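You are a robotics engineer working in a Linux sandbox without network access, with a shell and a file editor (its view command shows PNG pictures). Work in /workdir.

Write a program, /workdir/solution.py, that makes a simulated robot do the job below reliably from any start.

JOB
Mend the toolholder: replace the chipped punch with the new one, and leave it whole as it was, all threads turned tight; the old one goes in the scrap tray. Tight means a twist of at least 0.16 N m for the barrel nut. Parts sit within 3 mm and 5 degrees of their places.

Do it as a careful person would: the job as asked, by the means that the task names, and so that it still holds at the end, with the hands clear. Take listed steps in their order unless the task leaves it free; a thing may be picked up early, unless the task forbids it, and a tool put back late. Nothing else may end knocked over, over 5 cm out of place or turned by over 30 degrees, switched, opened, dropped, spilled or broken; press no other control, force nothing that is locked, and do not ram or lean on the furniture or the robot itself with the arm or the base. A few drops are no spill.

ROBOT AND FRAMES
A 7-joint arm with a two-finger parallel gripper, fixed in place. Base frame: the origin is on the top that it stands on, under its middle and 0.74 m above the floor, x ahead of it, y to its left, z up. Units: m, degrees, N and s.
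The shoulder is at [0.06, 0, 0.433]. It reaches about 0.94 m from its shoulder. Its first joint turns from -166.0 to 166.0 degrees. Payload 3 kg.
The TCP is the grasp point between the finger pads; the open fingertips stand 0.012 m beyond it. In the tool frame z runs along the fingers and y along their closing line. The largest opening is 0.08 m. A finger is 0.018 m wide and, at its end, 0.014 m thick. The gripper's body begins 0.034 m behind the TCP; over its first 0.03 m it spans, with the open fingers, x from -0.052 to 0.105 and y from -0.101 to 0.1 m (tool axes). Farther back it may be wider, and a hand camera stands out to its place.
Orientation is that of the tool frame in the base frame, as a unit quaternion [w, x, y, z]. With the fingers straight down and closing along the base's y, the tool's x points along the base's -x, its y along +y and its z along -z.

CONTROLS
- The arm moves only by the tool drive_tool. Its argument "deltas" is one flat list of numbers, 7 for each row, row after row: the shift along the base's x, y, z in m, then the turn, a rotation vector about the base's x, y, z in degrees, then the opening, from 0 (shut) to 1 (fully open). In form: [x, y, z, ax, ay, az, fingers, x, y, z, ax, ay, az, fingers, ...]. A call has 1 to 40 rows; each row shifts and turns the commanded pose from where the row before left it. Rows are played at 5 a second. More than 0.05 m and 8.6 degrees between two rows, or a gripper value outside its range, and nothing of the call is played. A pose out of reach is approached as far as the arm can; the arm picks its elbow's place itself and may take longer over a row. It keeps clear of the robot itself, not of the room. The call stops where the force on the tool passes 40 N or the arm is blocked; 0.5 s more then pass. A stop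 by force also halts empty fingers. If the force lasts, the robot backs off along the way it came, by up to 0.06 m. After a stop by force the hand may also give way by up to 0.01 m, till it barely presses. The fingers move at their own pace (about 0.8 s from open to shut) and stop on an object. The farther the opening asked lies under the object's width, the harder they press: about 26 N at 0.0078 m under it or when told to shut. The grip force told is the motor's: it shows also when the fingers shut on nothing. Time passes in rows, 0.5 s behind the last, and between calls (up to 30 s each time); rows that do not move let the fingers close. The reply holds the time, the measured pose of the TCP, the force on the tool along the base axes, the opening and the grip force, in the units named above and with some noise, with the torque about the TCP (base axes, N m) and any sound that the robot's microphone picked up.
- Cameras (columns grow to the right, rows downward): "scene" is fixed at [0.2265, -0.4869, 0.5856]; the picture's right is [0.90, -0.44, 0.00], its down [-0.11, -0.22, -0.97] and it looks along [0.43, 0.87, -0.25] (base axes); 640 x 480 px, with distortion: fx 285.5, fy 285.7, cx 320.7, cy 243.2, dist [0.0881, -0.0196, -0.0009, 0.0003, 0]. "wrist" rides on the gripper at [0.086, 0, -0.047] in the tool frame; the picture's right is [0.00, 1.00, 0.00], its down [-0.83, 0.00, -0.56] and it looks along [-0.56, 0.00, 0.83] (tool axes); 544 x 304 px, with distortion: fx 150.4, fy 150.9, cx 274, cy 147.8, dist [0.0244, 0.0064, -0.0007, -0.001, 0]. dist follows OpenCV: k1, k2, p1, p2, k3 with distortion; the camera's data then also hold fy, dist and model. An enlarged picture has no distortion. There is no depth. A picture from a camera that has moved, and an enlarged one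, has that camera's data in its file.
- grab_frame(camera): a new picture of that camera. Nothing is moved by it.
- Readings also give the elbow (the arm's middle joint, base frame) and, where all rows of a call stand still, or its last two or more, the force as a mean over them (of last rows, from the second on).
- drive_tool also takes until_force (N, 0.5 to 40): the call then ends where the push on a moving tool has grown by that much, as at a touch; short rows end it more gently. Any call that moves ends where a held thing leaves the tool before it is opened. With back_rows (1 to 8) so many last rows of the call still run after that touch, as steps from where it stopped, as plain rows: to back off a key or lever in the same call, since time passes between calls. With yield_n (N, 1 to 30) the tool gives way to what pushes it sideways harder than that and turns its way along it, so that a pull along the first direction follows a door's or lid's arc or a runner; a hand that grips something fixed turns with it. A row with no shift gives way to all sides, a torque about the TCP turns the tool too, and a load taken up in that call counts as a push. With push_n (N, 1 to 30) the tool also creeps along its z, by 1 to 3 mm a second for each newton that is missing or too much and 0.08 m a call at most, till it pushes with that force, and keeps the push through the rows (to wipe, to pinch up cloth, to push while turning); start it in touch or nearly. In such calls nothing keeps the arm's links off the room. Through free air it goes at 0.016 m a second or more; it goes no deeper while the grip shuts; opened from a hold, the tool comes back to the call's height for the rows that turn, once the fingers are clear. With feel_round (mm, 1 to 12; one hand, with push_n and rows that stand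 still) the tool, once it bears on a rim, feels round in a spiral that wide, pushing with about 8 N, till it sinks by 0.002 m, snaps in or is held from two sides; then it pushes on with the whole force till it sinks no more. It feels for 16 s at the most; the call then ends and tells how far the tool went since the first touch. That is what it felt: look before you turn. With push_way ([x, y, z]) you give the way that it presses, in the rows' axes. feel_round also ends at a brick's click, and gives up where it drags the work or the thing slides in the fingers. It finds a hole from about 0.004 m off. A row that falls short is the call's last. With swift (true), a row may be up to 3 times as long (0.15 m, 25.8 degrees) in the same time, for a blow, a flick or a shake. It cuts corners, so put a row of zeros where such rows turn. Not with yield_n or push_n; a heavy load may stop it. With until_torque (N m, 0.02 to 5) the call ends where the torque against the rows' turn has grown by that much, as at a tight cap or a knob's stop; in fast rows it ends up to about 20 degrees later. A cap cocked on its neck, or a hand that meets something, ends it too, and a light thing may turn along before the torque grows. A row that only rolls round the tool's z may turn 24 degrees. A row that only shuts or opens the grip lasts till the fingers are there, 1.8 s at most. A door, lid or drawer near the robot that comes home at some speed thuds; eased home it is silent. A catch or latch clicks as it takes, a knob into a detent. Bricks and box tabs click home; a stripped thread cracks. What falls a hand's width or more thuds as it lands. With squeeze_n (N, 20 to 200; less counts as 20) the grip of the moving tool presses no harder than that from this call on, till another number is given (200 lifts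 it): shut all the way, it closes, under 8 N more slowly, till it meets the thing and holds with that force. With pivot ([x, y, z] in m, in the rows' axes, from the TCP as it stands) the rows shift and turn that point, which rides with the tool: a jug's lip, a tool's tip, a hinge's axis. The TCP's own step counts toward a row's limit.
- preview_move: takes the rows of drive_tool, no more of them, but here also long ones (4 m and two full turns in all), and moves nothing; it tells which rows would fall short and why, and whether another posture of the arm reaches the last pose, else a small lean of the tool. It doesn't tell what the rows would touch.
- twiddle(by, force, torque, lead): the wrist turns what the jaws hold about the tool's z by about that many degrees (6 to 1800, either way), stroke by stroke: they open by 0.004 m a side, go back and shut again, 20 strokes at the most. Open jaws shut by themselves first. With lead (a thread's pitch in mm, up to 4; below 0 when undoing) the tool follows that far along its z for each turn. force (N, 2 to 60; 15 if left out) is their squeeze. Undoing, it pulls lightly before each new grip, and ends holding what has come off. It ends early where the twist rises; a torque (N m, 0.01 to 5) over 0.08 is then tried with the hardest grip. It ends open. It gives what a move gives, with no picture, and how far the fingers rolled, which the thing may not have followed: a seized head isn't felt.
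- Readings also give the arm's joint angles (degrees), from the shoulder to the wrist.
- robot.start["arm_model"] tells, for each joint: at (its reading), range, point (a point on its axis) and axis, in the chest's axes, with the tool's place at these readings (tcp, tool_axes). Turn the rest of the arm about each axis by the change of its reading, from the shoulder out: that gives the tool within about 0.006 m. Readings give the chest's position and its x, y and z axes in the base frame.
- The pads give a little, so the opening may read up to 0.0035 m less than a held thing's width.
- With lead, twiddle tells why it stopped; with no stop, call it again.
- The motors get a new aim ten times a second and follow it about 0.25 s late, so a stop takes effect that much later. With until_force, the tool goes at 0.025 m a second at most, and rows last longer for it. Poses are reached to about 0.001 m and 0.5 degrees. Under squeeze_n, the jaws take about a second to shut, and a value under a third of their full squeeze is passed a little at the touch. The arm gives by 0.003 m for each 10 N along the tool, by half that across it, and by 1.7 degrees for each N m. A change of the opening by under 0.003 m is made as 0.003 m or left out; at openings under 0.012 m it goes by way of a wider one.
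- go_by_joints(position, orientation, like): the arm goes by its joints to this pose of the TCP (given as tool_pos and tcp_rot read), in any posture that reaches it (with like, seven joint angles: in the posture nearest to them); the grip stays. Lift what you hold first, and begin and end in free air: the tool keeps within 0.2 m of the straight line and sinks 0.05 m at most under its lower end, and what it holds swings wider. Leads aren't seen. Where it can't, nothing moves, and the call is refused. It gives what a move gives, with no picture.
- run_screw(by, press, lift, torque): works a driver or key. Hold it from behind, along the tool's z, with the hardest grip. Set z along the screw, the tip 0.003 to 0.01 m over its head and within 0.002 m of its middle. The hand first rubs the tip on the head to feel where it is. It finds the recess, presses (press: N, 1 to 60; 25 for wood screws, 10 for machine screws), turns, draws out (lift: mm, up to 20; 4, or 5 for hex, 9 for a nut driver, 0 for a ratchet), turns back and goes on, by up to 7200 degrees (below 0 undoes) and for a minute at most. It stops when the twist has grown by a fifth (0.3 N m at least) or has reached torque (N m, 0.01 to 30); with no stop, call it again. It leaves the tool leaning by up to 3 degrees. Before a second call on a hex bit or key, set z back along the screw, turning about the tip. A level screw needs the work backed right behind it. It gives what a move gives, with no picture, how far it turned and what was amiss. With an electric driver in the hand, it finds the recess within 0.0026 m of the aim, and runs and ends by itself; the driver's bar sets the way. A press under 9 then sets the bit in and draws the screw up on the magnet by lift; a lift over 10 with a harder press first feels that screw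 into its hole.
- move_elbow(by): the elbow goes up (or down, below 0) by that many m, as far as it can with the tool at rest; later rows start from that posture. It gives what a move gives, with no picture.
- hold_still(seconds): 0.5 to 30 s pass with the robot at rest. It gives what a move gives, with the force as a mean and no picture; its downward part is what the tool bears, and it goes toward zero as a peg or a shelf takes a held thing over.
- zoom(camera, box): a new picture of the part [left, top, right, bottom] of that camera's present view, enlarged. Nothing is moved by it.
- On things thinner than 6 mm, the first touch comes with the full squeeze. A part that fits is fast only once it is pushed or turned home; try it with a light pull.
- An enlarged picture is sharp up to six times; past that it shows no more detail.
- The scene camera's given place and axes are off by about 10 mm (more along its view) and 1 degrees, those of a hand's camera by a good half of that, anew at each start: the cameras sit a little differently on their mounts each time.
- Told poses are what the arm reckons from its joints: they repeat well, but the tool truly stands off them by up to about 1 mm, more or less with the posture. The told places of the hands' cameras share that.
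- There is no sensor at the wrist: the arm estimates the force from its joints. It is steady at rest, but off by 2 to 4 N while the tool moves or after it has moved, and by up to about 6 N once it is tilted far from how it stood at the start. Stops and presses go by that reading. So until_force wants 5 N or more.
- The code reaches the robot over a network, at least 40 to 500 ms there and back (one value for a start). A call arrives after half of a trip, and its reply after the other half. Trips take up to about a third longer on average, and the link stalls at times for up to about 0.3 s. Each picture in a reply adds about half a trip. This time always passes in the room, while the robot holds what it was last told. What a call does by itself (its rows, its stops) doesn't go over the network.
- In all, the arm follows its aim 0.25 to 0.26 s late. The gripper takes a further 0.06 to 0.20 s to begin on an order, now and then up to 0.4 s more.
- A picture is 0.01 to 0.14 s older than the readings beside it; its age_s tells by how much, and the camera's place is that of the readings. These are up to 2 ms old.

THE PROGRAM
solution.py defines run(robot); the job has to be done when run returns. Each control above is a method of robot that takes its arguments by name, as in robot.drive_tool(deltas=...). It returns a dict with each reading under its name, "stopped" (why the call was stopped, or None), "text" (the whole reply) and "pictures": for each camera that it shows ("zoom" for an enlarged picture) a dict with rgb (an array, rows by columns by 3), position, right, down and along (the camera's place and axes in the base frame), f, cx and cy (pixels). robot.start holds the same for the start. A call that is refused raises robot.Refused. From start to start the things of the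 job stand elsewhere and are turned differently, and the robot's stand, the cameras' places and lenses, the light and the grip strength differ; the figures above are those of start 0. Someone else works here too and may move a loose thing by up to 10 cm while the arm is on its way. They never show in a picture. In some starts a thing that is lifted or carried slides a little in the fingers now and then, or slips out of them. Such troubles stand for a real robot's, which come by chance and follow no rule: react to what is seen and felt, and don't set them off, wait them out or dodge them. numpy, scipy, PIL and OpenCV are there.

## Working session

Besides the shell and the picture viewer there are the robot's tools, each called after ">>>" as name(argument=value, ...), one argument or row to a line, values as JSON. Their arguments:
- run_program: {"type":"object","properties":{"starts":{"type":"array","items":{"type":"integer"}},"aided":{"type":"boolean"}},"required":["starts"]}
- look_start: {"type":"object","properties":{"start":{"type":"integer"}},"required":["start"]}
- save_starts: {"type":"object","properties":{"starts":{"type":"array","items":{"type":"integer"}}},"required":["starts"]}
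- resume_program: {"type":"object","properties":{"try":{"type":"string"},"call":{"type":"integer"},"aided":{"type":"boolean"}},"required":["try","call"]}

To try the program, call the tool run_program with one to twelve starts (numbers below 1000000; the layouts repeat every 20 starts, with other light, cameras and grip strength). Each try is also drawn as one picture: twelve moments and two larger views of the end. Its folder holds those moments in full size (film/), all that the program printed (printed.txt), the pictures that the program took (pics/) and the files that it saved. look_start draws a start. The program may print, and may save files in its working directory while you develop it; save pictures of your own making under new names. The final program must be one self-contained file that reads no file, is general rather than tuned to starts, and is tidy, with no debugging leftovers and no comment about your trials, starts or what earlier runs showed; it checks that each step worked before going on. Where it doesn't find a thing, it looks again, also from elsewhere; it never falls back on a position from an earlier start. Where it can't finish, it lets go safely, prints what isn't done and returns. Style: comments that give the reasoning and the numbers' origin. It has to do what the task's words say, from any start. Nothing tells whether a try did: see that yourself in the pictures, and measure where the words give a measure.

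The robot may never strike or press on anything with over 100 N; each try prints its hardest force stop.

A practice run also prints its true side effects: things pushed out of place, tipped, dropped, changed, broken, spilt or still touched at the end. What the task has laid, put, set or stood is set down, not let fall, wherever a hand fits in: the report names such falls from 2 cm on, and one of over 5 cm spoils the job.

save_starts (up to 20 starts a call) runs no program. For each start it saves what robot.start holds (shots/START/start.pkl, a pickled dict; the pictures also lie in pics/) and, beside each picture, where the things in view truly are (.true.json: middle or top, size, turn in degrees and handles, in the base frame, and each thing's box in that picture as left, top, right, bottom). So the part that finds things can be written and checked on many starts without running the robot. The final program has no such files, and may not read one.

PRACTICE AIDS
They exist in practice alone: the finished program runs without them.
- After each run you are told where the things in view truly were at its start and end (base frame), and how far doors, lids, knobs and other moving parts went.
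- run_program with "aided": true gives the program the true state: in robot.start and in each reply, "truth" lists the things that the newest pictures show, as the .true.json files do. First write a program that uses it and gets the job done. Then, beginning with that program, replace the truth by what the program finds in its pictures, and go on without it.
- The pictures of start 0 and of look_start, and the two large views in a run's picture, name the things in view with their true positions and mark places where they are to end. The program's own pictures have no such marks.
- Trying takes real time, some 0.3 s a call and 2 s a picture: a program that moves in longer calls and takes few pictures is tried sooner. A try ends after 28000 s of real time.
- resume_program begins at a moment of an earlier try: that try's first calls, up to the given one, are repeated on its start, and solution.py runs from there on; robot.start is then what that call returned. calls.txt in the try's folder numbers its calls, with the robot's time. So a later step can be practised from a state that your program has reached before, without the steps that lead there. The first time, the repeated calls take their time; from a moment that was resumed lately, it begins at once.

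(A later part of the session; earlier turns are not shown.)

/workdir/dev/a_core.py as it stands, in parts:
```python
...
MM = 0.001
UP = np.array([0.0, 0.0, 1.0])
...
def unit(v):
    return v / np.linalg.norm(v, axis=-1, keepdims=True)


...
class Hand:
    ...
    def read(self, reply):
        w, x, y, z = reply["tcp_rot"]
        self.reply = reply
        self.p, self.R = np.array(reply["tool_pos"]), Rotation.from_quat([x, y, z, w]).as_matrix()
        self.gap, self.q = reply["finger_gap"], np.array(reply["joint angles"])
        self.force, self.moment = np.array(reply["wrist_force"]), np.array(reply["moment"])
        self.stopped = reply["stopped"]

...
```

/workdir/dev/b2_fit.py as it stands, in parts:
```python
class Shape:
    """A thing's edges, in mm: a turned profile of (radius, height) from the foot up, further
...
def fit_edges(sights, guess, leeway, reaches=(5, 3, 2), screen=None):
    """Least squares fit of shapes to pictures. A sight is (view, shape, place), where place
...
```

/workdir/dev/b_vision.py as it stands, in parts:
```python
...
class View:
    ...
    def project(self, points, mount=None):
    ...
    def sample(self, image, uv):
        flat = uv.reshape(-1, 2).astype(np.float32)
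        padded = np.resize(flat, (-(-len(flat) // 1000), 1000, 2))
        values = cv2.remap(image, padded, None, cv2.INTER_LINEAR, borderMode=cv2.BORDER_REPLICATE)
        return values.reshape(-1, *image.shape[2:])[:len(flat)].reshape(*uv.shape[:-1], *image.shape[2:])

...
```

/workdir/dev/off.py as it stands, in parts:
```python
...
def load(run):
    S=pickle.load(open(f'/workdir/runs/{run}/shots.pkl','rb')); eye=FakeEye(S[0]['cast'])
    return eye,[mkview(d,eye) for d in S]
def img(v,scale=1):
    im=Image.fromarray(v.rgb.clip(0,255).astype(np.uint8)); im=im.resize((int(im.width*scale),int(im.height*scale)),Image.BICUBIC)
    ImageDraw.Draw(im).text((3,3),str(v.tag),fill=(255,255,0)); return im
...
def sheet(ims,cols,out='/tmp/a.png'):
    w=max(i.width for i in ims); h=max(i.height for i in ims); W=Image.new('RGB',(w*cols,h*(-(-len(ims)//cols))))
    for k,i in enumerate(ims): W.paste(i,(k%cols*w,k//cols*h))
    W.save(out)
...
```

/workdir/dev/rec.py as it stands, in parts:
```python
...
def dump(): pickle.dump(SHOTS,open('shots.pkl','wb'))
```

```bash
cd /workdir && cat dev/e4.py dev/e5.py; cat mont.py
```

```text
def run(robot):
    robot=Spy(robot); h=Hand(robot); eye=Eye(robot,h); T=TRUTH
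    def C(n): return np.array(T[n]['centre'])
    def show(tag): log(tag,'t',h.reply['clock'],'err',((h.p-h.aim)*1000).round(1),'p',h.p,'F',h.force,'M',h.moment,'gap',h.gap,'q',h.q.round(),(h.stopped or '')[:40], h.reply.get('sound',''))
    def tell(*ns):
        for n in ns: log('     ',n,T[n]['centre'],T[n]['yaw'],T[n].get('tilt'),T[n].get('foot_top_z'))
    def snap(tag,P=None,rad=0.03):
        keep(tag,eye.look() if P is None else eye.look_at([P],rad*0.7))
    try:
        H=at_height(C('barrel nut'),0); by=T['barrel nut']['yaw']; Y=by+90
        h.travel(at_height(H,0.40)-0.1*heading(Y),Y,0,0.40); show('survey'); snap('survey')
        L=T.get('leaflet',dict(centre=[0.041,0.789,0.133],yaw=39)); lc=np.array(L['centre']); n=heading(L['yaw']+90); n*=np.sign(n@(lc-H))
        h.room.things['leaflet']=np.array([at_height(lc,z)+n*(-0.0965+z*0.4)+heading(L['yaw'])*a for a in np.linspace(-.21,.21,29) for z in np.linspace(0,.265,19)])
        N=at_height(C('new punch'),0); TR=at_height(C('scrap tray'),0); ty=T['scrap tray']['yaw']
        h.room.things['new']=rod_points(N+0.01*UP,UP,0.006,0.08)
        h.room.things['block']=box_points(N+0.024*heading(T['new punch']['yaw']),T['new punch']['yaw'],0.11,0.056,[0.022])
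        h.room.things['tray']=box_points(TR,ty,0.14,0.085,[0.028])
        h.room.things['base']=np.r_[box_points(H,by,0.1,0.06,[0.018]),rod_points(H,UP,0.02,0.039)]
        h.room.things['punch']=rod_points(H+0.031*UP,UP,0.006,0.08)
        for k,(dy,z,off) in enumerate([(0,0.20,0),(-70,0.135,0),(0,0.135,0),(70,0.135,0)]):
            h.travel(H+z*UP,Y+dy,0,z); snap('cal%d'%k,H+0.06*UP,0.06); snap('calz%d'%k,H+0.09*UP,0.026)
        # nut
        z=0.082; h.move(yaw=Y-60,opening=0.056); h.move(H+z*UP,step=0.015); show('at nut')
        h.fingers(0.0); show('grip')
        for k in range(8):
            h.move(yaw=h.yaw+0.7); show('break')
        turned=5.6
        for s in range(16):
            y0=h.yaw; rows=[]
            for y in np.linspace(y0,Y+60,7)[1:]:
                rows.append((H+(z+0.002*(turned+y-y0)/360)*UP,y,0,0))
            turned+=Y+60-y0
            h.play(rows); show('stroke %d'%turned)
            if turned>1150:
                p0=h.aim
                if h.move(p0+0.006*UP,step=0.002,until_force=8): show('off'); break
                show('pull'); h.move(p0)
            p0=h.aim
            h.play([(p0,h.yaw,0,0.052)]+[(p0,y,0,0.052) for y in np.linspace(Y+60,Y-60,7)[1:]]+[(p0,Y-60,0,0.052),(p0,Y-60,0,0.0)]); show(' back')
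        h.move(H+0.18*UP,step=0.008); show('lifted'); snap('nut lifted'); tell('barrel nut')
        u=heading(by); v=heading(Y)
        spots={'barrel nut':H-0.26*u+0.03*v,'stripper nose':H-0.13*u+0.09*v,'stripper spring':H-0.13*u+0.03*v,'punch collar':H-0.14*u-0.04*v}
        def put(name,zt,gap,yaw,tilt,rad):
            S=spots[name]
            h.travel(S+(zt+0.03)*UP,yaw,tilt,0.14+zt); snap(name+' held',h.p-(zt/2)*UP,rad)
            h.move(S+(zt+0.004)*UP,step=0.01); h.move(S+(zt-0.004)*UP,step=0.001,until_force=5); show('down '+name)
            h.fingers(gap); h.move(S+0.10*UP,opening=gap); snap(name+' parked'); snap(name+' parkedz',S+zt/2*UP,rad+0.005); tell(name)
        put('barrel nut',0.051,0.06,Y,0,0.042)
        h.room.things['nut']=rod_points(spots['barrel nut'],UP,0.021,0.057)
        h.travel(H+0.135*UP,Y,0,0.135); snap('stack',H+0.07*UP,0.05)
        h.move(H+0.095*UP,step=0.015,opening=0.04); h.fingers(0); show('nose'); h.move(H+0.15*UP,step=0.008); snap('nose over',H+0.125*UP,0.035)
        put('stripper nose',0.018,0.04,Y,0,0.024)
        h.travel(H+0.135*UP,Y,0,0.135); snap('stack2',H+0.07*UP,0.05)
        h.move(H+0.080*UP,step=0.015,opening=0.04); h.fingers(0); show('spring'); h.move(H+0.15*UP,step=0.008); snap('spring over',H+0.125*UP,0.035)
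        put('stripper spring',0.027,0.04,Y,0,0.026)
        room,yaw,tilt=h.best_attitude([H+0.054*UP,H+0.14*UP],[45],0.045,skip=('base','punch'),liked=Y-180); log(room,yaw,tilt)
        h.travel(H+0.14*UP,yaw,tilt,0.16,opening=0.045); snap('stack3'); snap('stack3z',H+0.07*UP,0.04); show('tilted')
        h.move(H+0.054*UP,step=0.008,until_force=8); show('at collar'); snap('at collar')
        h.fingers(0); show('collar'); h.move(H+0.135*UP,step=0.008); snap('collar over',H+0.125*UP,0.025); tell('punch collar','chipped punch')
        put('punch collar',0.015,0.045,yaw,tilt,0.024)
        h.travel(H+0.135*UP,Y,0,0.135); snap('bare',H+0.07*UP,0.05)
        h.travel(N+0.125*UP,Y,0,0.135); snap('new'); snap('newz',N+0.05*UP,0.05)
        h.travel(H+0.135*UP,Y,0,0.135)
    finally:
        dump()
import pickle
def run(robot):
    hand=Hand(robot); eye=Eye(robot,hand); out={'pan':[],'close':[],'zoom':[]}
    hand.move(at_height(hand.p,0.42))
    az=hand.kinematics.azimuth(hand.p)
    for turn in (-55,45,145):
        hand.move(yaw=az+turn); out['pan'].append(eye.look())
    grid=ground_grid(hand.p,0.7,0.005)
    mat=largest_patch(ndimage.binary_opening(share_of_views(out['pan'],grid,is_mat)>0.5,iterations=3))
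    near=ndimage.distance_transform_edt(~mat)*0.005<0.2
    red=largest_patch((share_of_views(out['pan'],grid+0.015*UP,is_red)>0.5)&near)
    print(grid[mat].mean(0),mat.sum()*25e-6,grid[red].mean(0),red.sum()*25e-6)
    focus=(grid[mat].mean(0)+grid[red].mean(0))/2
    az=hand.kinematics.azimuth(focus)
    for turn in (70,15,-40):
        hand.move(at_height(focus,0.35)-0.1*heading(az+turn),az+turn)
        print(hand.stopped,hand.q)
        out['close'].append(eye.look()); out['zoom'].append(eye.look([102,0,442,190]))
    def raw(v):
        d=dict(v.__dict__); d.pop('eye'); d.pop('tone'); d['rgb']=np.round(d['rgb']*eye.cast).astype(np.uint8); return d
    pickle.dump({'cast':eye.cast,**{k:[raw(v) for v in vs] for k,vs in out.items()}},open('survey.pkl','wb'))
import sys
from PIL import Image, ImageDraw
def mont(out,files,cols=3,scale=1.0):
    ims=[Image.open(f).convert('RGB') for f in files]
    w=int(max(i.width for i in ims)*scale);h=int(max(i.height for i in ims)*scale)
    rows=(len(ims)+cols-1)//cols
    W=Image.new('RGB',(w*cols,h*rows))
    for k,i in enumerate(ims):
        i=i.resize((int(i.width*scale),int(i.height*scale)),Image.LANCZOS)
        ImageDraw.Draw(i).text((3,3),files[k].split('/')[-1],fill=(255,255,0))
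        W.paste(i,((k%cols)*w,(k//cols)*h))
    W.save(out)
if __name__=='__main__':
    mont(sys.argv[1],sys.argv[4:],int(sys.argv[2]),float(sys.argv[3]))
```

```bash
cd /workdir && ls runs/009_start2 && cat runs/009_start2/log.txt | cut -c1-230 | tail -50; cat shots/0/*.true.json | head -60; ls shots/0
```

```text
calls.txt
film
film.png
log.txt
pics
printed.txt
shots.pkl
solution.py
survey t 5.6 err [ 0.2  0.7 -0.1] p [0.2549 0.517  0.3999] F [-0.7 -0.5 -1. ] M [ 0.25 -0.17  0.05] gap 0.0799 q [ 66.   3.   3. 120.  -0.  57. -66.]  
at nut t 25.3 err [0.  0.7 0. ] p [0.184  0.5877 0.082 ] F [ 0.6  1.9 -1.3] M [-0.16  0.12  0.18] gap 0.0559 q [ 85.  44.  -6. 112.  10.  25.  -4.]  
grip t 27.0 err [-0.6  0.9  0.1] p [0.1834 0.5879 0.0821] F [ 0.6  1.3 -1. ] M [-0.06  0.1   0.09] gap 0.0418 q [ 85.  44.  -6. 112.  10.  25.  -4.]  
break t 27.9 err [-0.6  0.9  0.1] p [0.1834 0.5879 0.0821] F [ 0.6  1.3 -1. ] M [-0.06  0.11 -0.15] gap 0.0418 q [ 85.  44.  -6. 112.  10.  25.  -4.]  
break t 28.7 err [-0.6  0.9  0.1] p [0.1834 0.5879 0.0821] F [ 1.5  1.2 -0.4] M [-0.04  0.05 -0.19] gap 0.0418 q [ 85.  44.  -6. 112.  10.  25.  -4.]  
break t 29.5 err [-0.6  0.9  0.1] p [0.1834 0.5879 0.0821] F [1.2 1.3 0.1] M [ 0.13  0.08 -0.21] gap 0.0418 q [ 85.  44.  -6. 112.  10.  25.  -5.]  
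break t 30.4 err [-0.6  0.9  0.1] p [0.1834 0.5879 0.0821] F [0.5 0.8 0.1] M [ 0.16  0.05 -0.2 ] gap 0.0418 q [ 84.  44.  -6. 112.  10.  25.  -6.]  
break t 31.3 err [-0.6  0.9  0.1] p [0.1834 0.5879 0.0821] F [-0.7  0.5  0.3] M [ 0.1  -0.07 -0.21] gap 0.0418 q [ 84.  44.  -6. 112.   9.  25.  -6.]  
break t 32.1 err [-0.6  0.9  0.1] p [0.1834 0.5879 0.0821] F [0.2 0.1 0.1] M [ 0.03  0.   -0.15] gap 0.0418 q [ 84.  44.  -5. 112.   9.  25.  -7.]  
break t 32.9 err [-0.6  0.9  0.1] p [0.1834 0.5879 0.0821] F [-0.2 -0.8  0.2] M [ 0.25  0.08 -0.05] gap 0.0418 q [ 84.  44.  -5. 112.   9.  25.  -8.]  
break t 33.8 err [-0.6  0.9  0.1] p [0.1834 0.5879 0.0821] F [-0.2  0.4 -0.1] M [ 0.2   0.12 -0.1 ] gap 0.0418 q [ 84.  44.  -5. 112.   9.  25.  -8.]  
stroke 119 t 35.6 err [-1.9 -0.4  0.1] p [0.1821 0.5866 0.0828] F [-3.6 -3.9  0.3] M [0.19 0.24 0.16] gap 0.0418 q [  62.   45.   15.  111.  -24.   27. -101.]  
 back t 39.8 err [-0.6  0.7  0.5] p [0.1834 0.5877 0.0832] F [ 0.1 -0.2 -0.2] M [ 0.16 -0.07  0.05] gap 0.0418 q [ 85.  44.  -6. 112.  10.  25.  -3.]  
stroke 239 t 41.6 err [-1.5 -0.1  0.5] p [0.1825 0.5869 0.0838] F [-0.3 -3.6  1.3] M [0.14 0.23 0.05] gap 0.0418 q [  62.   45.   15.  111.  -24.   27. -101.]  
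 back t 45.3 err [-0.5  0.7  0.6] p [0.1835 0.5877 0.0839] F [ 0.5  0.3 -0.3] M [0.08 0.16 0.11] gap 0.0418 q [ 85.  44.  -6. 112.  10.  25.  -4.]  
stroke 360 t 47.1 err [-1.8 -0.5  0.7] p [0.1822 0.5865 0.0847] F [-4.  -3.6  2.6] M [-0.13  0.07 -0.03] gap 0.0418 q [  62.   45.   15.  111.  -25.   27. -101.]  
 back t 51.5 err [-0.4  1.3  0.3] p [0.1836 0.5883 0.0843] F [ 0.1  0.8 -1.2] M [ 0.06 -0.14  0.14] gap 0.0418 q [ 84.  44.  -6. 112.   9.  25.  -3.]  
stroke 480 t 53.4 err [-1.8 -0.3  0.5] p [0.1822 0.5867 0.0852] F [-2.7 -2.6  3. ] M [0.   0.18 0.01] gap 0.0418 q [  61.   45.   16.  111.  -25.   27. -101.]  
 back t 57.6 err [-0.3  0.8  0.1] p [0.1837 0.5878 0.0848] F [ 0.1  0.7 -0.6] M [-0.02  0.07  0.05] gap 0.0418 q [ 84.  44.  -5. 112.   9.  25.  -3.]  
stroke 600 t 59.5 err [-2.  -0.4  0.3] p [0.182  0.5866 0.0856] F [-4.  -5.2  1.6] M [ 0.17 -0.05  0.03] gap 0.0418 q [  61.   45.   16.  111.  -25.   27. -100.]  
 back t 63.9 err [-0.4  1.2 -0. ] p [0.1836 0.5882 0.0853] F [ 0.5  0.  -0.3] M [0.19 0.1  0.15] gap 0.0418 q [ 84.  44.  -5. 112.   9.  25.  -3.]  
stroke 720 t 65.8 err [-1.9 -0.3  0.1] p [0.1821 0.5867 0.0861] F [-3.2 -3.5  1.5] M [-0.01  0.22  0.07] gap 0.0418 q [  61.   45.   16.  111.  -25.   27. -100.]  
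 back t 69.9 err [-0.6  1.  -0.3] p [0.1834 0.588  0.0857] F [-0.4 -0.9 -1.9] M [0.12 0.02 0.16] gap 0.0418 q [ 84.  44.  -5. 112.   8.  25.  -2.]  
stroke 840 t 71.7 err [-1.7 -0.4 -0.3] p [0.1823 0.5866 0.0864] F [-3.  -4.3  0.7] M [0.16 0.24 0.13] gap 0.0418 q [  61.   45.   16.  111.  -26.   27. -100.]  
 back t 75.9 err [-0.4  1.  -0.4] p [0.1836 0.588  0.0863] F [-0.1  0.1 -0.9] M [ 0.03 -0.06  0.  ] gap 0.0418 q [ 83.  43.  -5. 112.   8.  25.  -2.]  
stroke 960 t 77.7 err [-2.  -0.5 -0.4] p [0.182  0.5865 0.0869] F [-3.3 -4.3  1.8] M [0.16 0.03 0.13] gap 0.0418 q [  60.   45.   16.  111.  -26.   27. -100.]  
 back t 81.9 err [-0.5  0.9  0.2] p [0.1835 0.5879 0.0875] F [ 0.3 -1.3 -0.7] M [0.18 0.14 0.07] gap 0.0418 q [ 83.  43.  -5. 112.   8.  25.  -2.]  
stroke 1080 t 83.7 err [-1.2  0.   0.1] p [0.1828 0.587  0.0881] F [-1.  -0.6  0.2] M [0.03 0.24 0.02] gap 0.0418 q [  60.   45.   17.  111.  -26.   28. -100.]  
 back t 87.7 err [-0.3  0.8 -0.4] p [0.1837 0.5878 0.0876] F [-0.4 -0.1 -1.5] M [0.2  0.05 0.1 ] gap 0.0418 q [ 83.  43.  -5. 112.   8.  25.  -2.]  
stroke 1200 t 89.5 err [-0.9  0.1 -1.1] p [0.1831 0.5871 0.0876] F [-0.9 -1.   0.1] M [-0.16  0.18  0.01] gap 0.0418 q [ 59.  45.  18. 111. -27.  28. -99.]  
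off t 91.3 err [-0.6  0.7 -1.2] p [0.1834 0.5877 0.0935] F [-0.2  0.4 -3.4] M [-0.01 -0.04  0.04] gap 0.0418 q [ 59.  44.  18. 111. -27.  28. -99.]  
lifted t 94.6 err [-0.3  0.9 -0.2] p [0.1837 0.5879 0.1798] F [ 1.3  0.5 -3.2] M [-0.06  0.08  0.02] gap 0.0418 q [  55.   33.   23.  115.  -21.   35. -103.]  
      barrel nut [0.185, 0.588, 0.158] 169.0 0 [0.129, 0.187]
down barrel nut t 102.8 err [-0.2  0.7 -0. ] p [-0.0213  0.4251  0.0507] F [-0.6 -0.4 -2.3] M [0.07 0.13 0.1 ] gap 0.0418 q [ 93.  36.   2. 141. -28.   3. -12.] stopped in row 8: the force on the tool  
      barrel nut [-0.02, 0.425, 0.029] 109.0 0 [0.0, 0.057]
nose t 113.1 err [-1.   1.2 -0.6] p [0.183  0.5882 0.0944] F [ 1.7 -0.6  0.2] M [0.11 0.28 0.04] gap 0.0196 q [ 66.  43.  11. 112. -17.  27. -45.]  
down stripper nose t 123.1 err [-0.5  1.  -0. ] p [0.0279 0.5597 0.0176] F [1.  0.8 0.3] M [0.11 0.18 0.18] gap 0.0196 q [ 83.  50.   8. 115. -23.  16. -26.] stopped in row 7: the force on the tool  
      stripper nose [0.029, 0.559, 0.011] 45.0 0 [0.0, 0.021]
spring t 133.1 err [-1.2  1.   0.3] p [0.1828 0.588  0.0803] F [0.9 0.3 0.1] M [0.1  0.21 0.07] gap 0.0255 q [ 66.  45.  11. 111. -19.  26. -44.]  
down stripper spring t 143.4 err [-0.8  1.3  0. ] p [0.0701 0.5176 0.0275] F [0.  0.4 0.4] M [-0.03  0.02  0.11] gap 0.0255 q [ 78.  46.   7. 124. -25.  12. -28.] stopped in row 8: the force on the tool  
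      stripper spring [0.071, 0.517, 0.012] 45.0 0 [0.0, 0.024]
0.04739534751854201 -40.000000000000014 45
tilted t 152.8 err [-0.3  2.8  0.2] p [0.1837 0.5898 0.1402] F [ 1.   0.1 -1.8] M [0.09 0.2  0.18] gap 0.0455 q [ 57.  38.  16. 116.  73.  34.  43.]  
at collar t 157.4 err [-0.8  2.   0.8] p [0.1832 0.589  0.0548] F [-0.8  0.4  0. ] M [0.   0.21 0.17] gap 0.0455 q [ 56.  51.  17. 108.  76.  31.  35.]  
collar t 158.8 err [-1.3  1.7  0.9] p [0.1827 0.5887 0.0549] F [-0.7 -3.1  0.6] M [0.08 0.21 0.18] gap 0.0296 q [ 56.  51.  17. 108.  76.  31.  36.]  
      punch collar [0.185, 0.588, 0.127] 45.0 0 [0.12, 0.134]
      chipped punch [0.184, 0.587, 0.071] 45.0 0 [0.031, 0.111]
down punch collar t 169.6 err [-0.9  2.  -0. ] p [0.1124 0.4617 0.0159] F [ 1.6 -0.4  0.7] M [0.02 0.13 0.13] gap 0.0296 q [ 55.  48.  18. 126. 103.  30.   5.] stopped in row 7: the force on the tool  
      punch collar [0.114, 0.461, 0.007] 45.0 0 [0.0, 0.014]
pics
start.pklcat: 'shots/0/*.true.json': No such file or directory
```

View /workdir/start0/pics/000_scene.png

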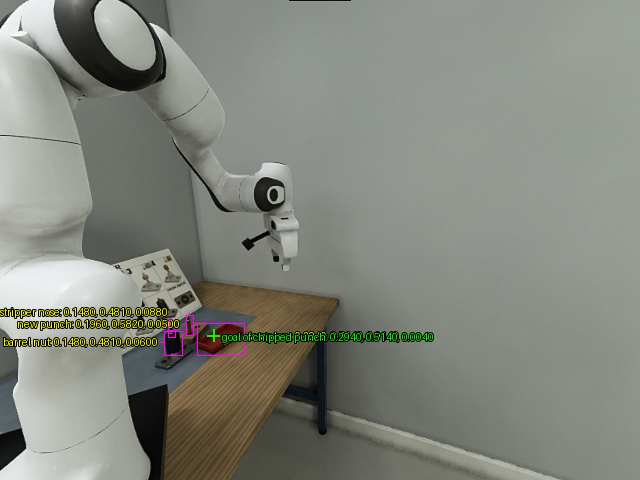

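```bash
cd /workdir && cat > /tmp/v1.py <<'E'
exec(open('/workdir/dev/off.py').read())
eye,V=load('009_start2')
print([v.tag for v in V])
want=['survey','cal0','cal2','calz2','nut lifted','stack','stack2','stack3','stack3z','at collar','bare','newz']
sheet([img(v) for v in V if v.tag in want],3)
E
python3 /tmp/v1.py; cat shots/0/pics/*wrist*.true.json | head -40; ls shots/0/pics
```

```text
['survey', 'cal0', 'calz0', 'cal1', 'calz1', 'cal2', 'calz2', 'cal3', 'calz3', 'nut lifted', 'barrel nut held', 'barrel nut parked', 'barrel nut parkedz', 'stack', 'nose over', 'stripper nose held', 'stripper nose parked', 'stripper nose parkedz', 'stack2', 'spring over', 'stripper spring held', 'stripper spring parked', 'stripper spring parkedz', 'stack3', 'stack3z', 'at collar', 'collar over', 'punch collar held', 'punch collar parked', 'punch collar parkedz', 'bare', 'new', 'newz']
{"time_s": 0.0, "things": [{"name": "new punch", "centre": [0.196, 0.582, 0.05], "size": [0.018, 0.018, 0.08], "yaw": 56.0, "tilt": 0, "foot_top_z": [0.01, 0.09]}, {"name": "stripper nose", "centre": [0.148, 0.481, 0.088], "size": [0.028, 0.028, 0.021], "yaw": 45.0, "tilt": 0, "foot_top_z": [0.077, 0.098]}, {"name": "barrel nut", "centre": [0.148, 0.481, 0.06], "size": [0.042, 0.042, 0.057], "yaw": 45.0, "tilt": 0, "foot_top_z": [0.031, 0.088]}, {"name": "unit scrap", "top": [0.294, 0.514, 0.004], "size": [0.134, 0.079], "yaw": 35.0}, {"name": "scrap tray", "centre": [0.294, 0.514, 0.014], "size": [0.14, 0.085, 0.028], "yaw": 35.0, "tilt": 0, "foot_top_z": [0.0, 0.028], "box": [367, -18, 446, 32]}]}000_scene.json
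000_scene.png
000_scene.true.json
000_wrist.json
000_wrist.png
000_wrist.true.json
```

View /tmp/a.png

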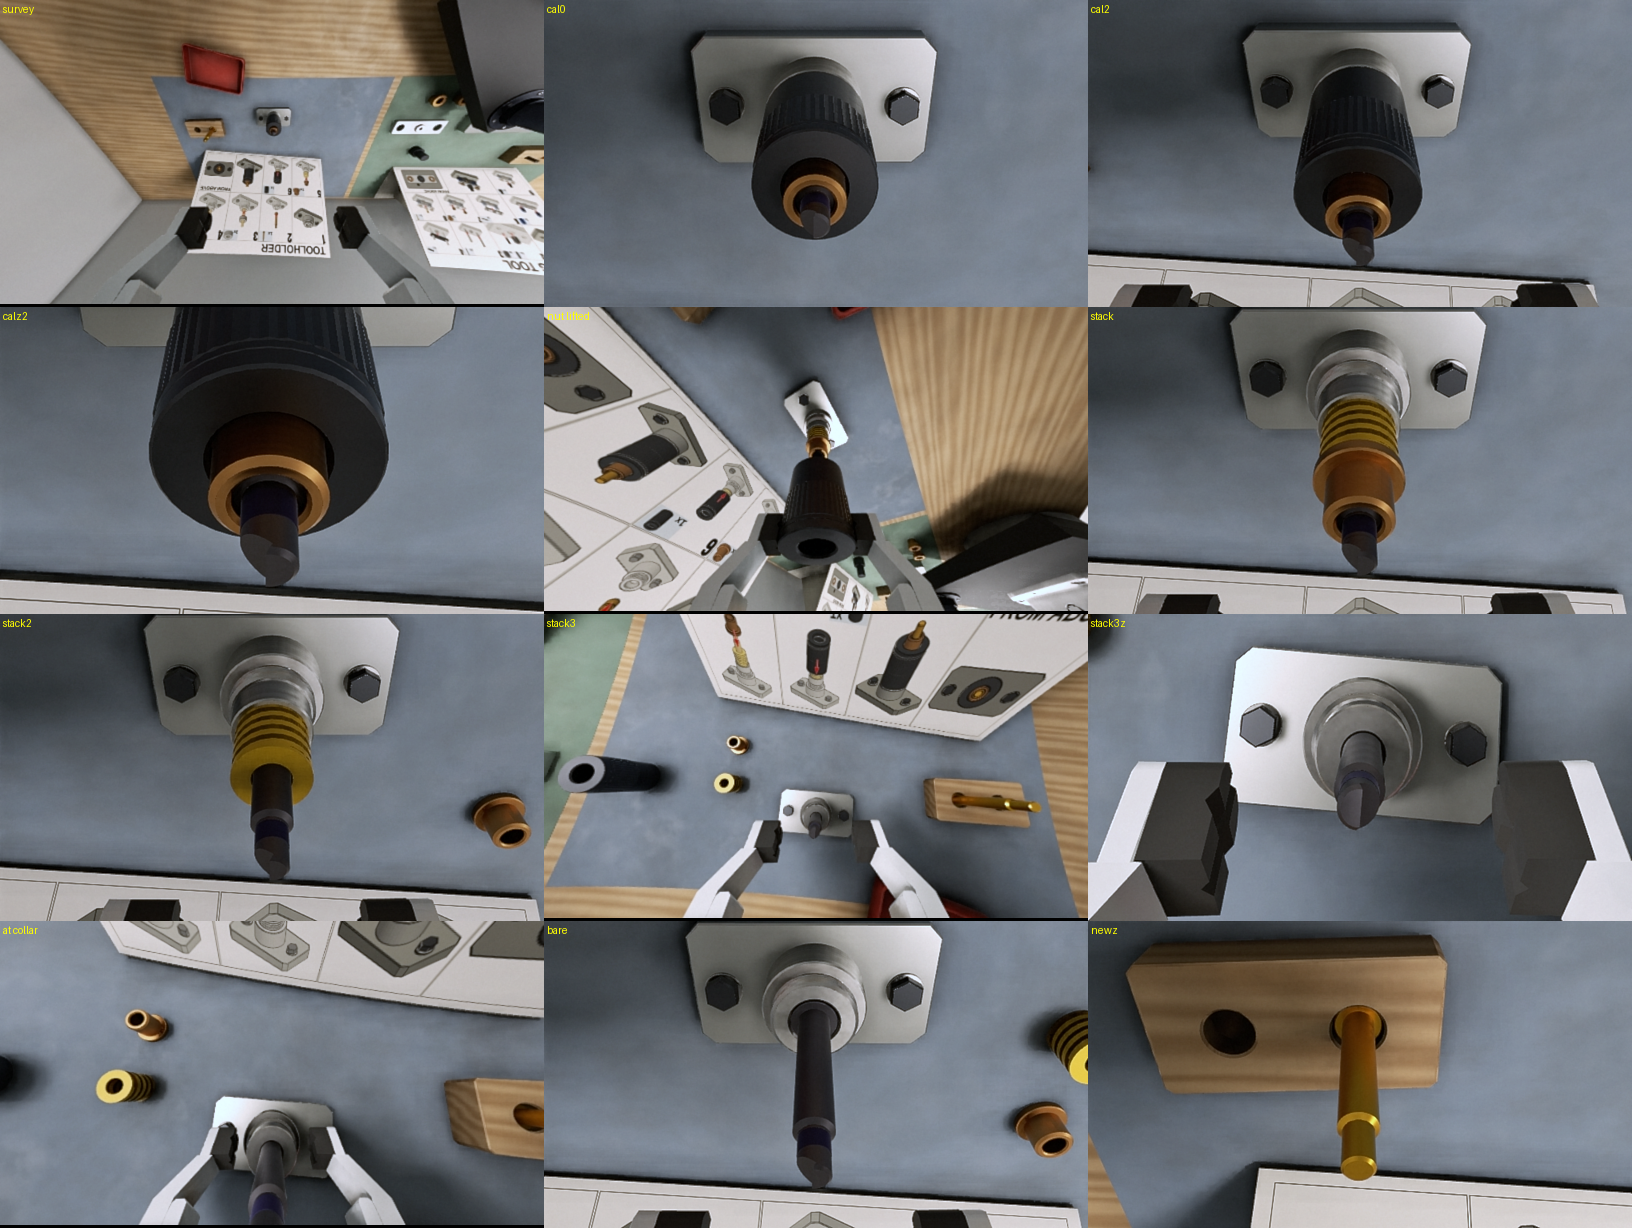

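```bash
cd /workdir && cat > /tmp/m1.py <<'E'
exec(open('/workdir/dev/off.py').read())
eye,V=load('009_start2'); D={v.tag:v for v in V}
WH=Shape([(21,31),(21,87.4),(20.4,88),(10,88),(10,97),(9,98),(4.5,98),(4.5,111)],rims=[(11,88),(7,98)],hidden=(3,6,7))
vs=[D[k] for k in ('cal0','calz0','cal1','calz1','cal2','calz2','cal3','calz3')]
def place(x): return np.array([x[0],x[1],0]),np.eye(3),x[2:]
x,s=fit_edges([(v,WH,place) for v in vs],[.184,.587,0,0,0,0,0,0],[.01,.01,.005,.005,.005,.012,.012,.012],(30,20,12,8,5,3,2))
print(x,s); eye.mount=x[2:]; eye.doubt=0.002; H=np.array([x[0],x[1],0])
pickle.dump((H,eye.mount),open('/tmp/cal2.pkl','wb'))
def scan(v,O,rs,zs,top=14,arc=None):
    a=np.linspace(0,2*np.pi,120,endpoint=False)
    c=np.column_stack([np.cos(a),np.sin(a),0*a]); t=np.column_stack([-np.sin(a),np.cos(a),0*a])
    S=np.zeros((len(rs),len(zs)))
    gy,gx=np.gradient(v.ink,axis=(0,1)); G=np.dstack([gx,gy]).astype(np.float32)
    for i,r in enumerate(rs):
        P=O+r*MM*c[None]+zs[:,None,None]*MM*UP
        uv=v.project(P); al=unit(v.project(P+1e-4*t)-uv); n=al[...,::-1]*[1,-1]
        g=np.linalg.norm(v.sample(gx.astype(np.float32),uv)*n[...,:1]+v.sample(gy.astype(np.float32),uv)*n[...,1:],axis=-1)
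        S[i]=(g/(g+0.3)).mean(1)
    pk=(S==ndimage.maximum_filter(S,5))
    out=sorted([(S[i,j],rs[i],zs[j]) for i,j in zip(*np.nonzero(pk))],reverse=True)[:top]
    print(v.tag,' '.join('(%.1f,%.1f:%.2f)'%(r,z,s) for s,r,z in sorted(out,key=lambda o:o[2])))
for k in ('calz0','calz2','calz1','calz3','cal2','stack','stack2','stack3z','bare'):
    scan(D[k],H,np.arange(3,23,0.2),np.arange(5,115,0.25))
E
python3 /tmp/m1.py
```

```text
[ 0.1821  0.5868  0.0006 -0.0043  0.0007 -0.0126  0.0025  0.0018] 0.6923641703377387
calz0 (9.0,82.5:0.55) (10.2,85.2:0.66) (21.0,87.5:0.73) (11.4,88.0:0.70) (7.0,90.5:0.58) (7.6,91.5:0.56) (5.0,94.0:0.62) (3.8,95.8:0.55) (10.0,96.8:0.79) (6.4,96.8:0.65) (4.8,97.8:0.56) (7.0,98.0:0.73) (9.2,99.0:0.56) (6.4,100.2:0.56)
calz2 (21.0,87.5:0.77) (11.4,88.0:0.63) (20.4,88.2:0.73) (3.4,89.5:0.56) (6.6,95.8:0.60) (5.0,95.8:0.58) (4.2,96.8:0.61) (10.0,97.0:0.78) (6.4,97.2:0.65) (4.8,97.5:0.61) (7.0,98.2:0.67) (8.8,98.2:0.65) (6.4,99.2:0.59) (4.8,104.2:0.58)
calz1 (4.0,56.2:0.61) (3.4,57.0:0.60) (20.8,87.5:0.70) (11.4,88.2:0.65) (20.2,88.2:0.64) (3.0,88.8:0.60) (3.4,89.8:0.62) (3.0,92.0:0.61) (6.0,95.2:0.63) (4.2,96.8:0.62) (10.0,97.0:0.78) (6.4,97.2:0.67) (4.8,97.8:0.60) (7.0,98.2:0.69)
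calz3 (21.0,87.5:0.72) (11.4,88.0:0.66) (20.4,88.2:0.69) (3.0,92.0:0.59) (8.4,94.8:0.58) (6.0,95.2:0.64) (10.0,96.8:0.72) (4.2,96.8:0.62) (6.2,97.0:0.72) (5.0,97.8:0.62) (7.0,98.0:0.73) (8.8,98.2:0.70) (5.8,98.2:0.58) (4.4,110.5:0.59)
cal2 (21.2,33.0:0.67) (21.6,85.8:0.65) (20.8,87.2:0.81) (3.0,88.2:0.64) (11.6,88.5:0.65) (4.2,90.0:0.65) (3.0,91.5:0.64) (8.2,94.2:0.66) (6.6,95.8:0.72) (10.0,96.8:0.82) (8.6,97.8:0.70) (7.0,98.2:0.68) (9.2,98.8:0.71) (6.4,99.2:0.66)
stack (15.2,27.5:0.68) (16.2,30.0:0.69) (16.6,30.8:0.69) (16.8,32.2:0.70) (3.8,38.0:0.68) (4.6,40.0:0.68) (8.0,44.5:0.68) (14.4,79.0:0.70) (13.8,81.5:0.76) (13.4,82.8:0.73) (6.8,96.2:0.71) (10.0,97.0:0.77) (6.4,97.2:0.68) (8.8,98.2:0.70)
stack2 (15.2,27.0:0.67) (16.0,29.0:0.68) (16.8,31.2:0.68) (3.0,35.2:0.66) (3.8,37.0:0.67) (4.4,39.2:0.66) (5.8,40.2:0.68) (7.2,42.2:0.66) (7.8,44.0:0.69) (13.2,54.8:0.66) (13.0,76.8:0.71) (6.6,77.0:0.68) (6.0,95.0:0.74) (4.4,96.5:0.67)
stack3z (21.4,26.2:0.57) (21.6,28.2:0.57) (20.6,30.8:0.61) (5.4,39.2:0.60) (5.4,40.0:0.60) (5.8,42.8:0.57) (15.6,46.5:0.60) (6.4,48.0:0.68) (15.6,49.0:0.58) (14.8,52.2:0.63) (7.2,54.0:0.65) (6.6,56.8:0.62) (6.8,58.8:0.60) (7.2,61.5:0.57)
bare (15.2,26.8:0.56) (20.8,29.0:0.63) (20.4,30.2:0.63) (6.8,31.8:0.56) (17.6,34.5:0.62) (16.8,37.0:0.57) (8.8,38.2:0.64) (10.2,39.0:0.77) (15.6,39.2:0.60) (6.4,86.2:0.55) (6.0,95.2:0.72) (4.2,96.5:0.68) (4.8,104.0:0.62) (3.0,113.2:0.57)
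```

```bash
cd /workdir && cat > /tmp/v2.py <<'E'
exec(open('/workdir/dev/off.py').read())
eye,V=load('009_start2'); D={v.tag:v for v in V}
def g(v):
    v.rgb=255*(v.rgb/255).clip(0,1)**0.7; return img(v,1.5)
sheet([g(D[k]) for k in ['nose over','spring over','collar over','barrel nut held','stripper nose held','stripper spring held','punch collar held','barrel nut parkedz']],2)
sheet([g(D[k]) for k in ['stripper nose parkedz','stripper spring parkedz','punch collar parkedz','bare']],2,'/tmp/b.png')
E
python3 /tmp/v2.py
```

```text
(no output)
```

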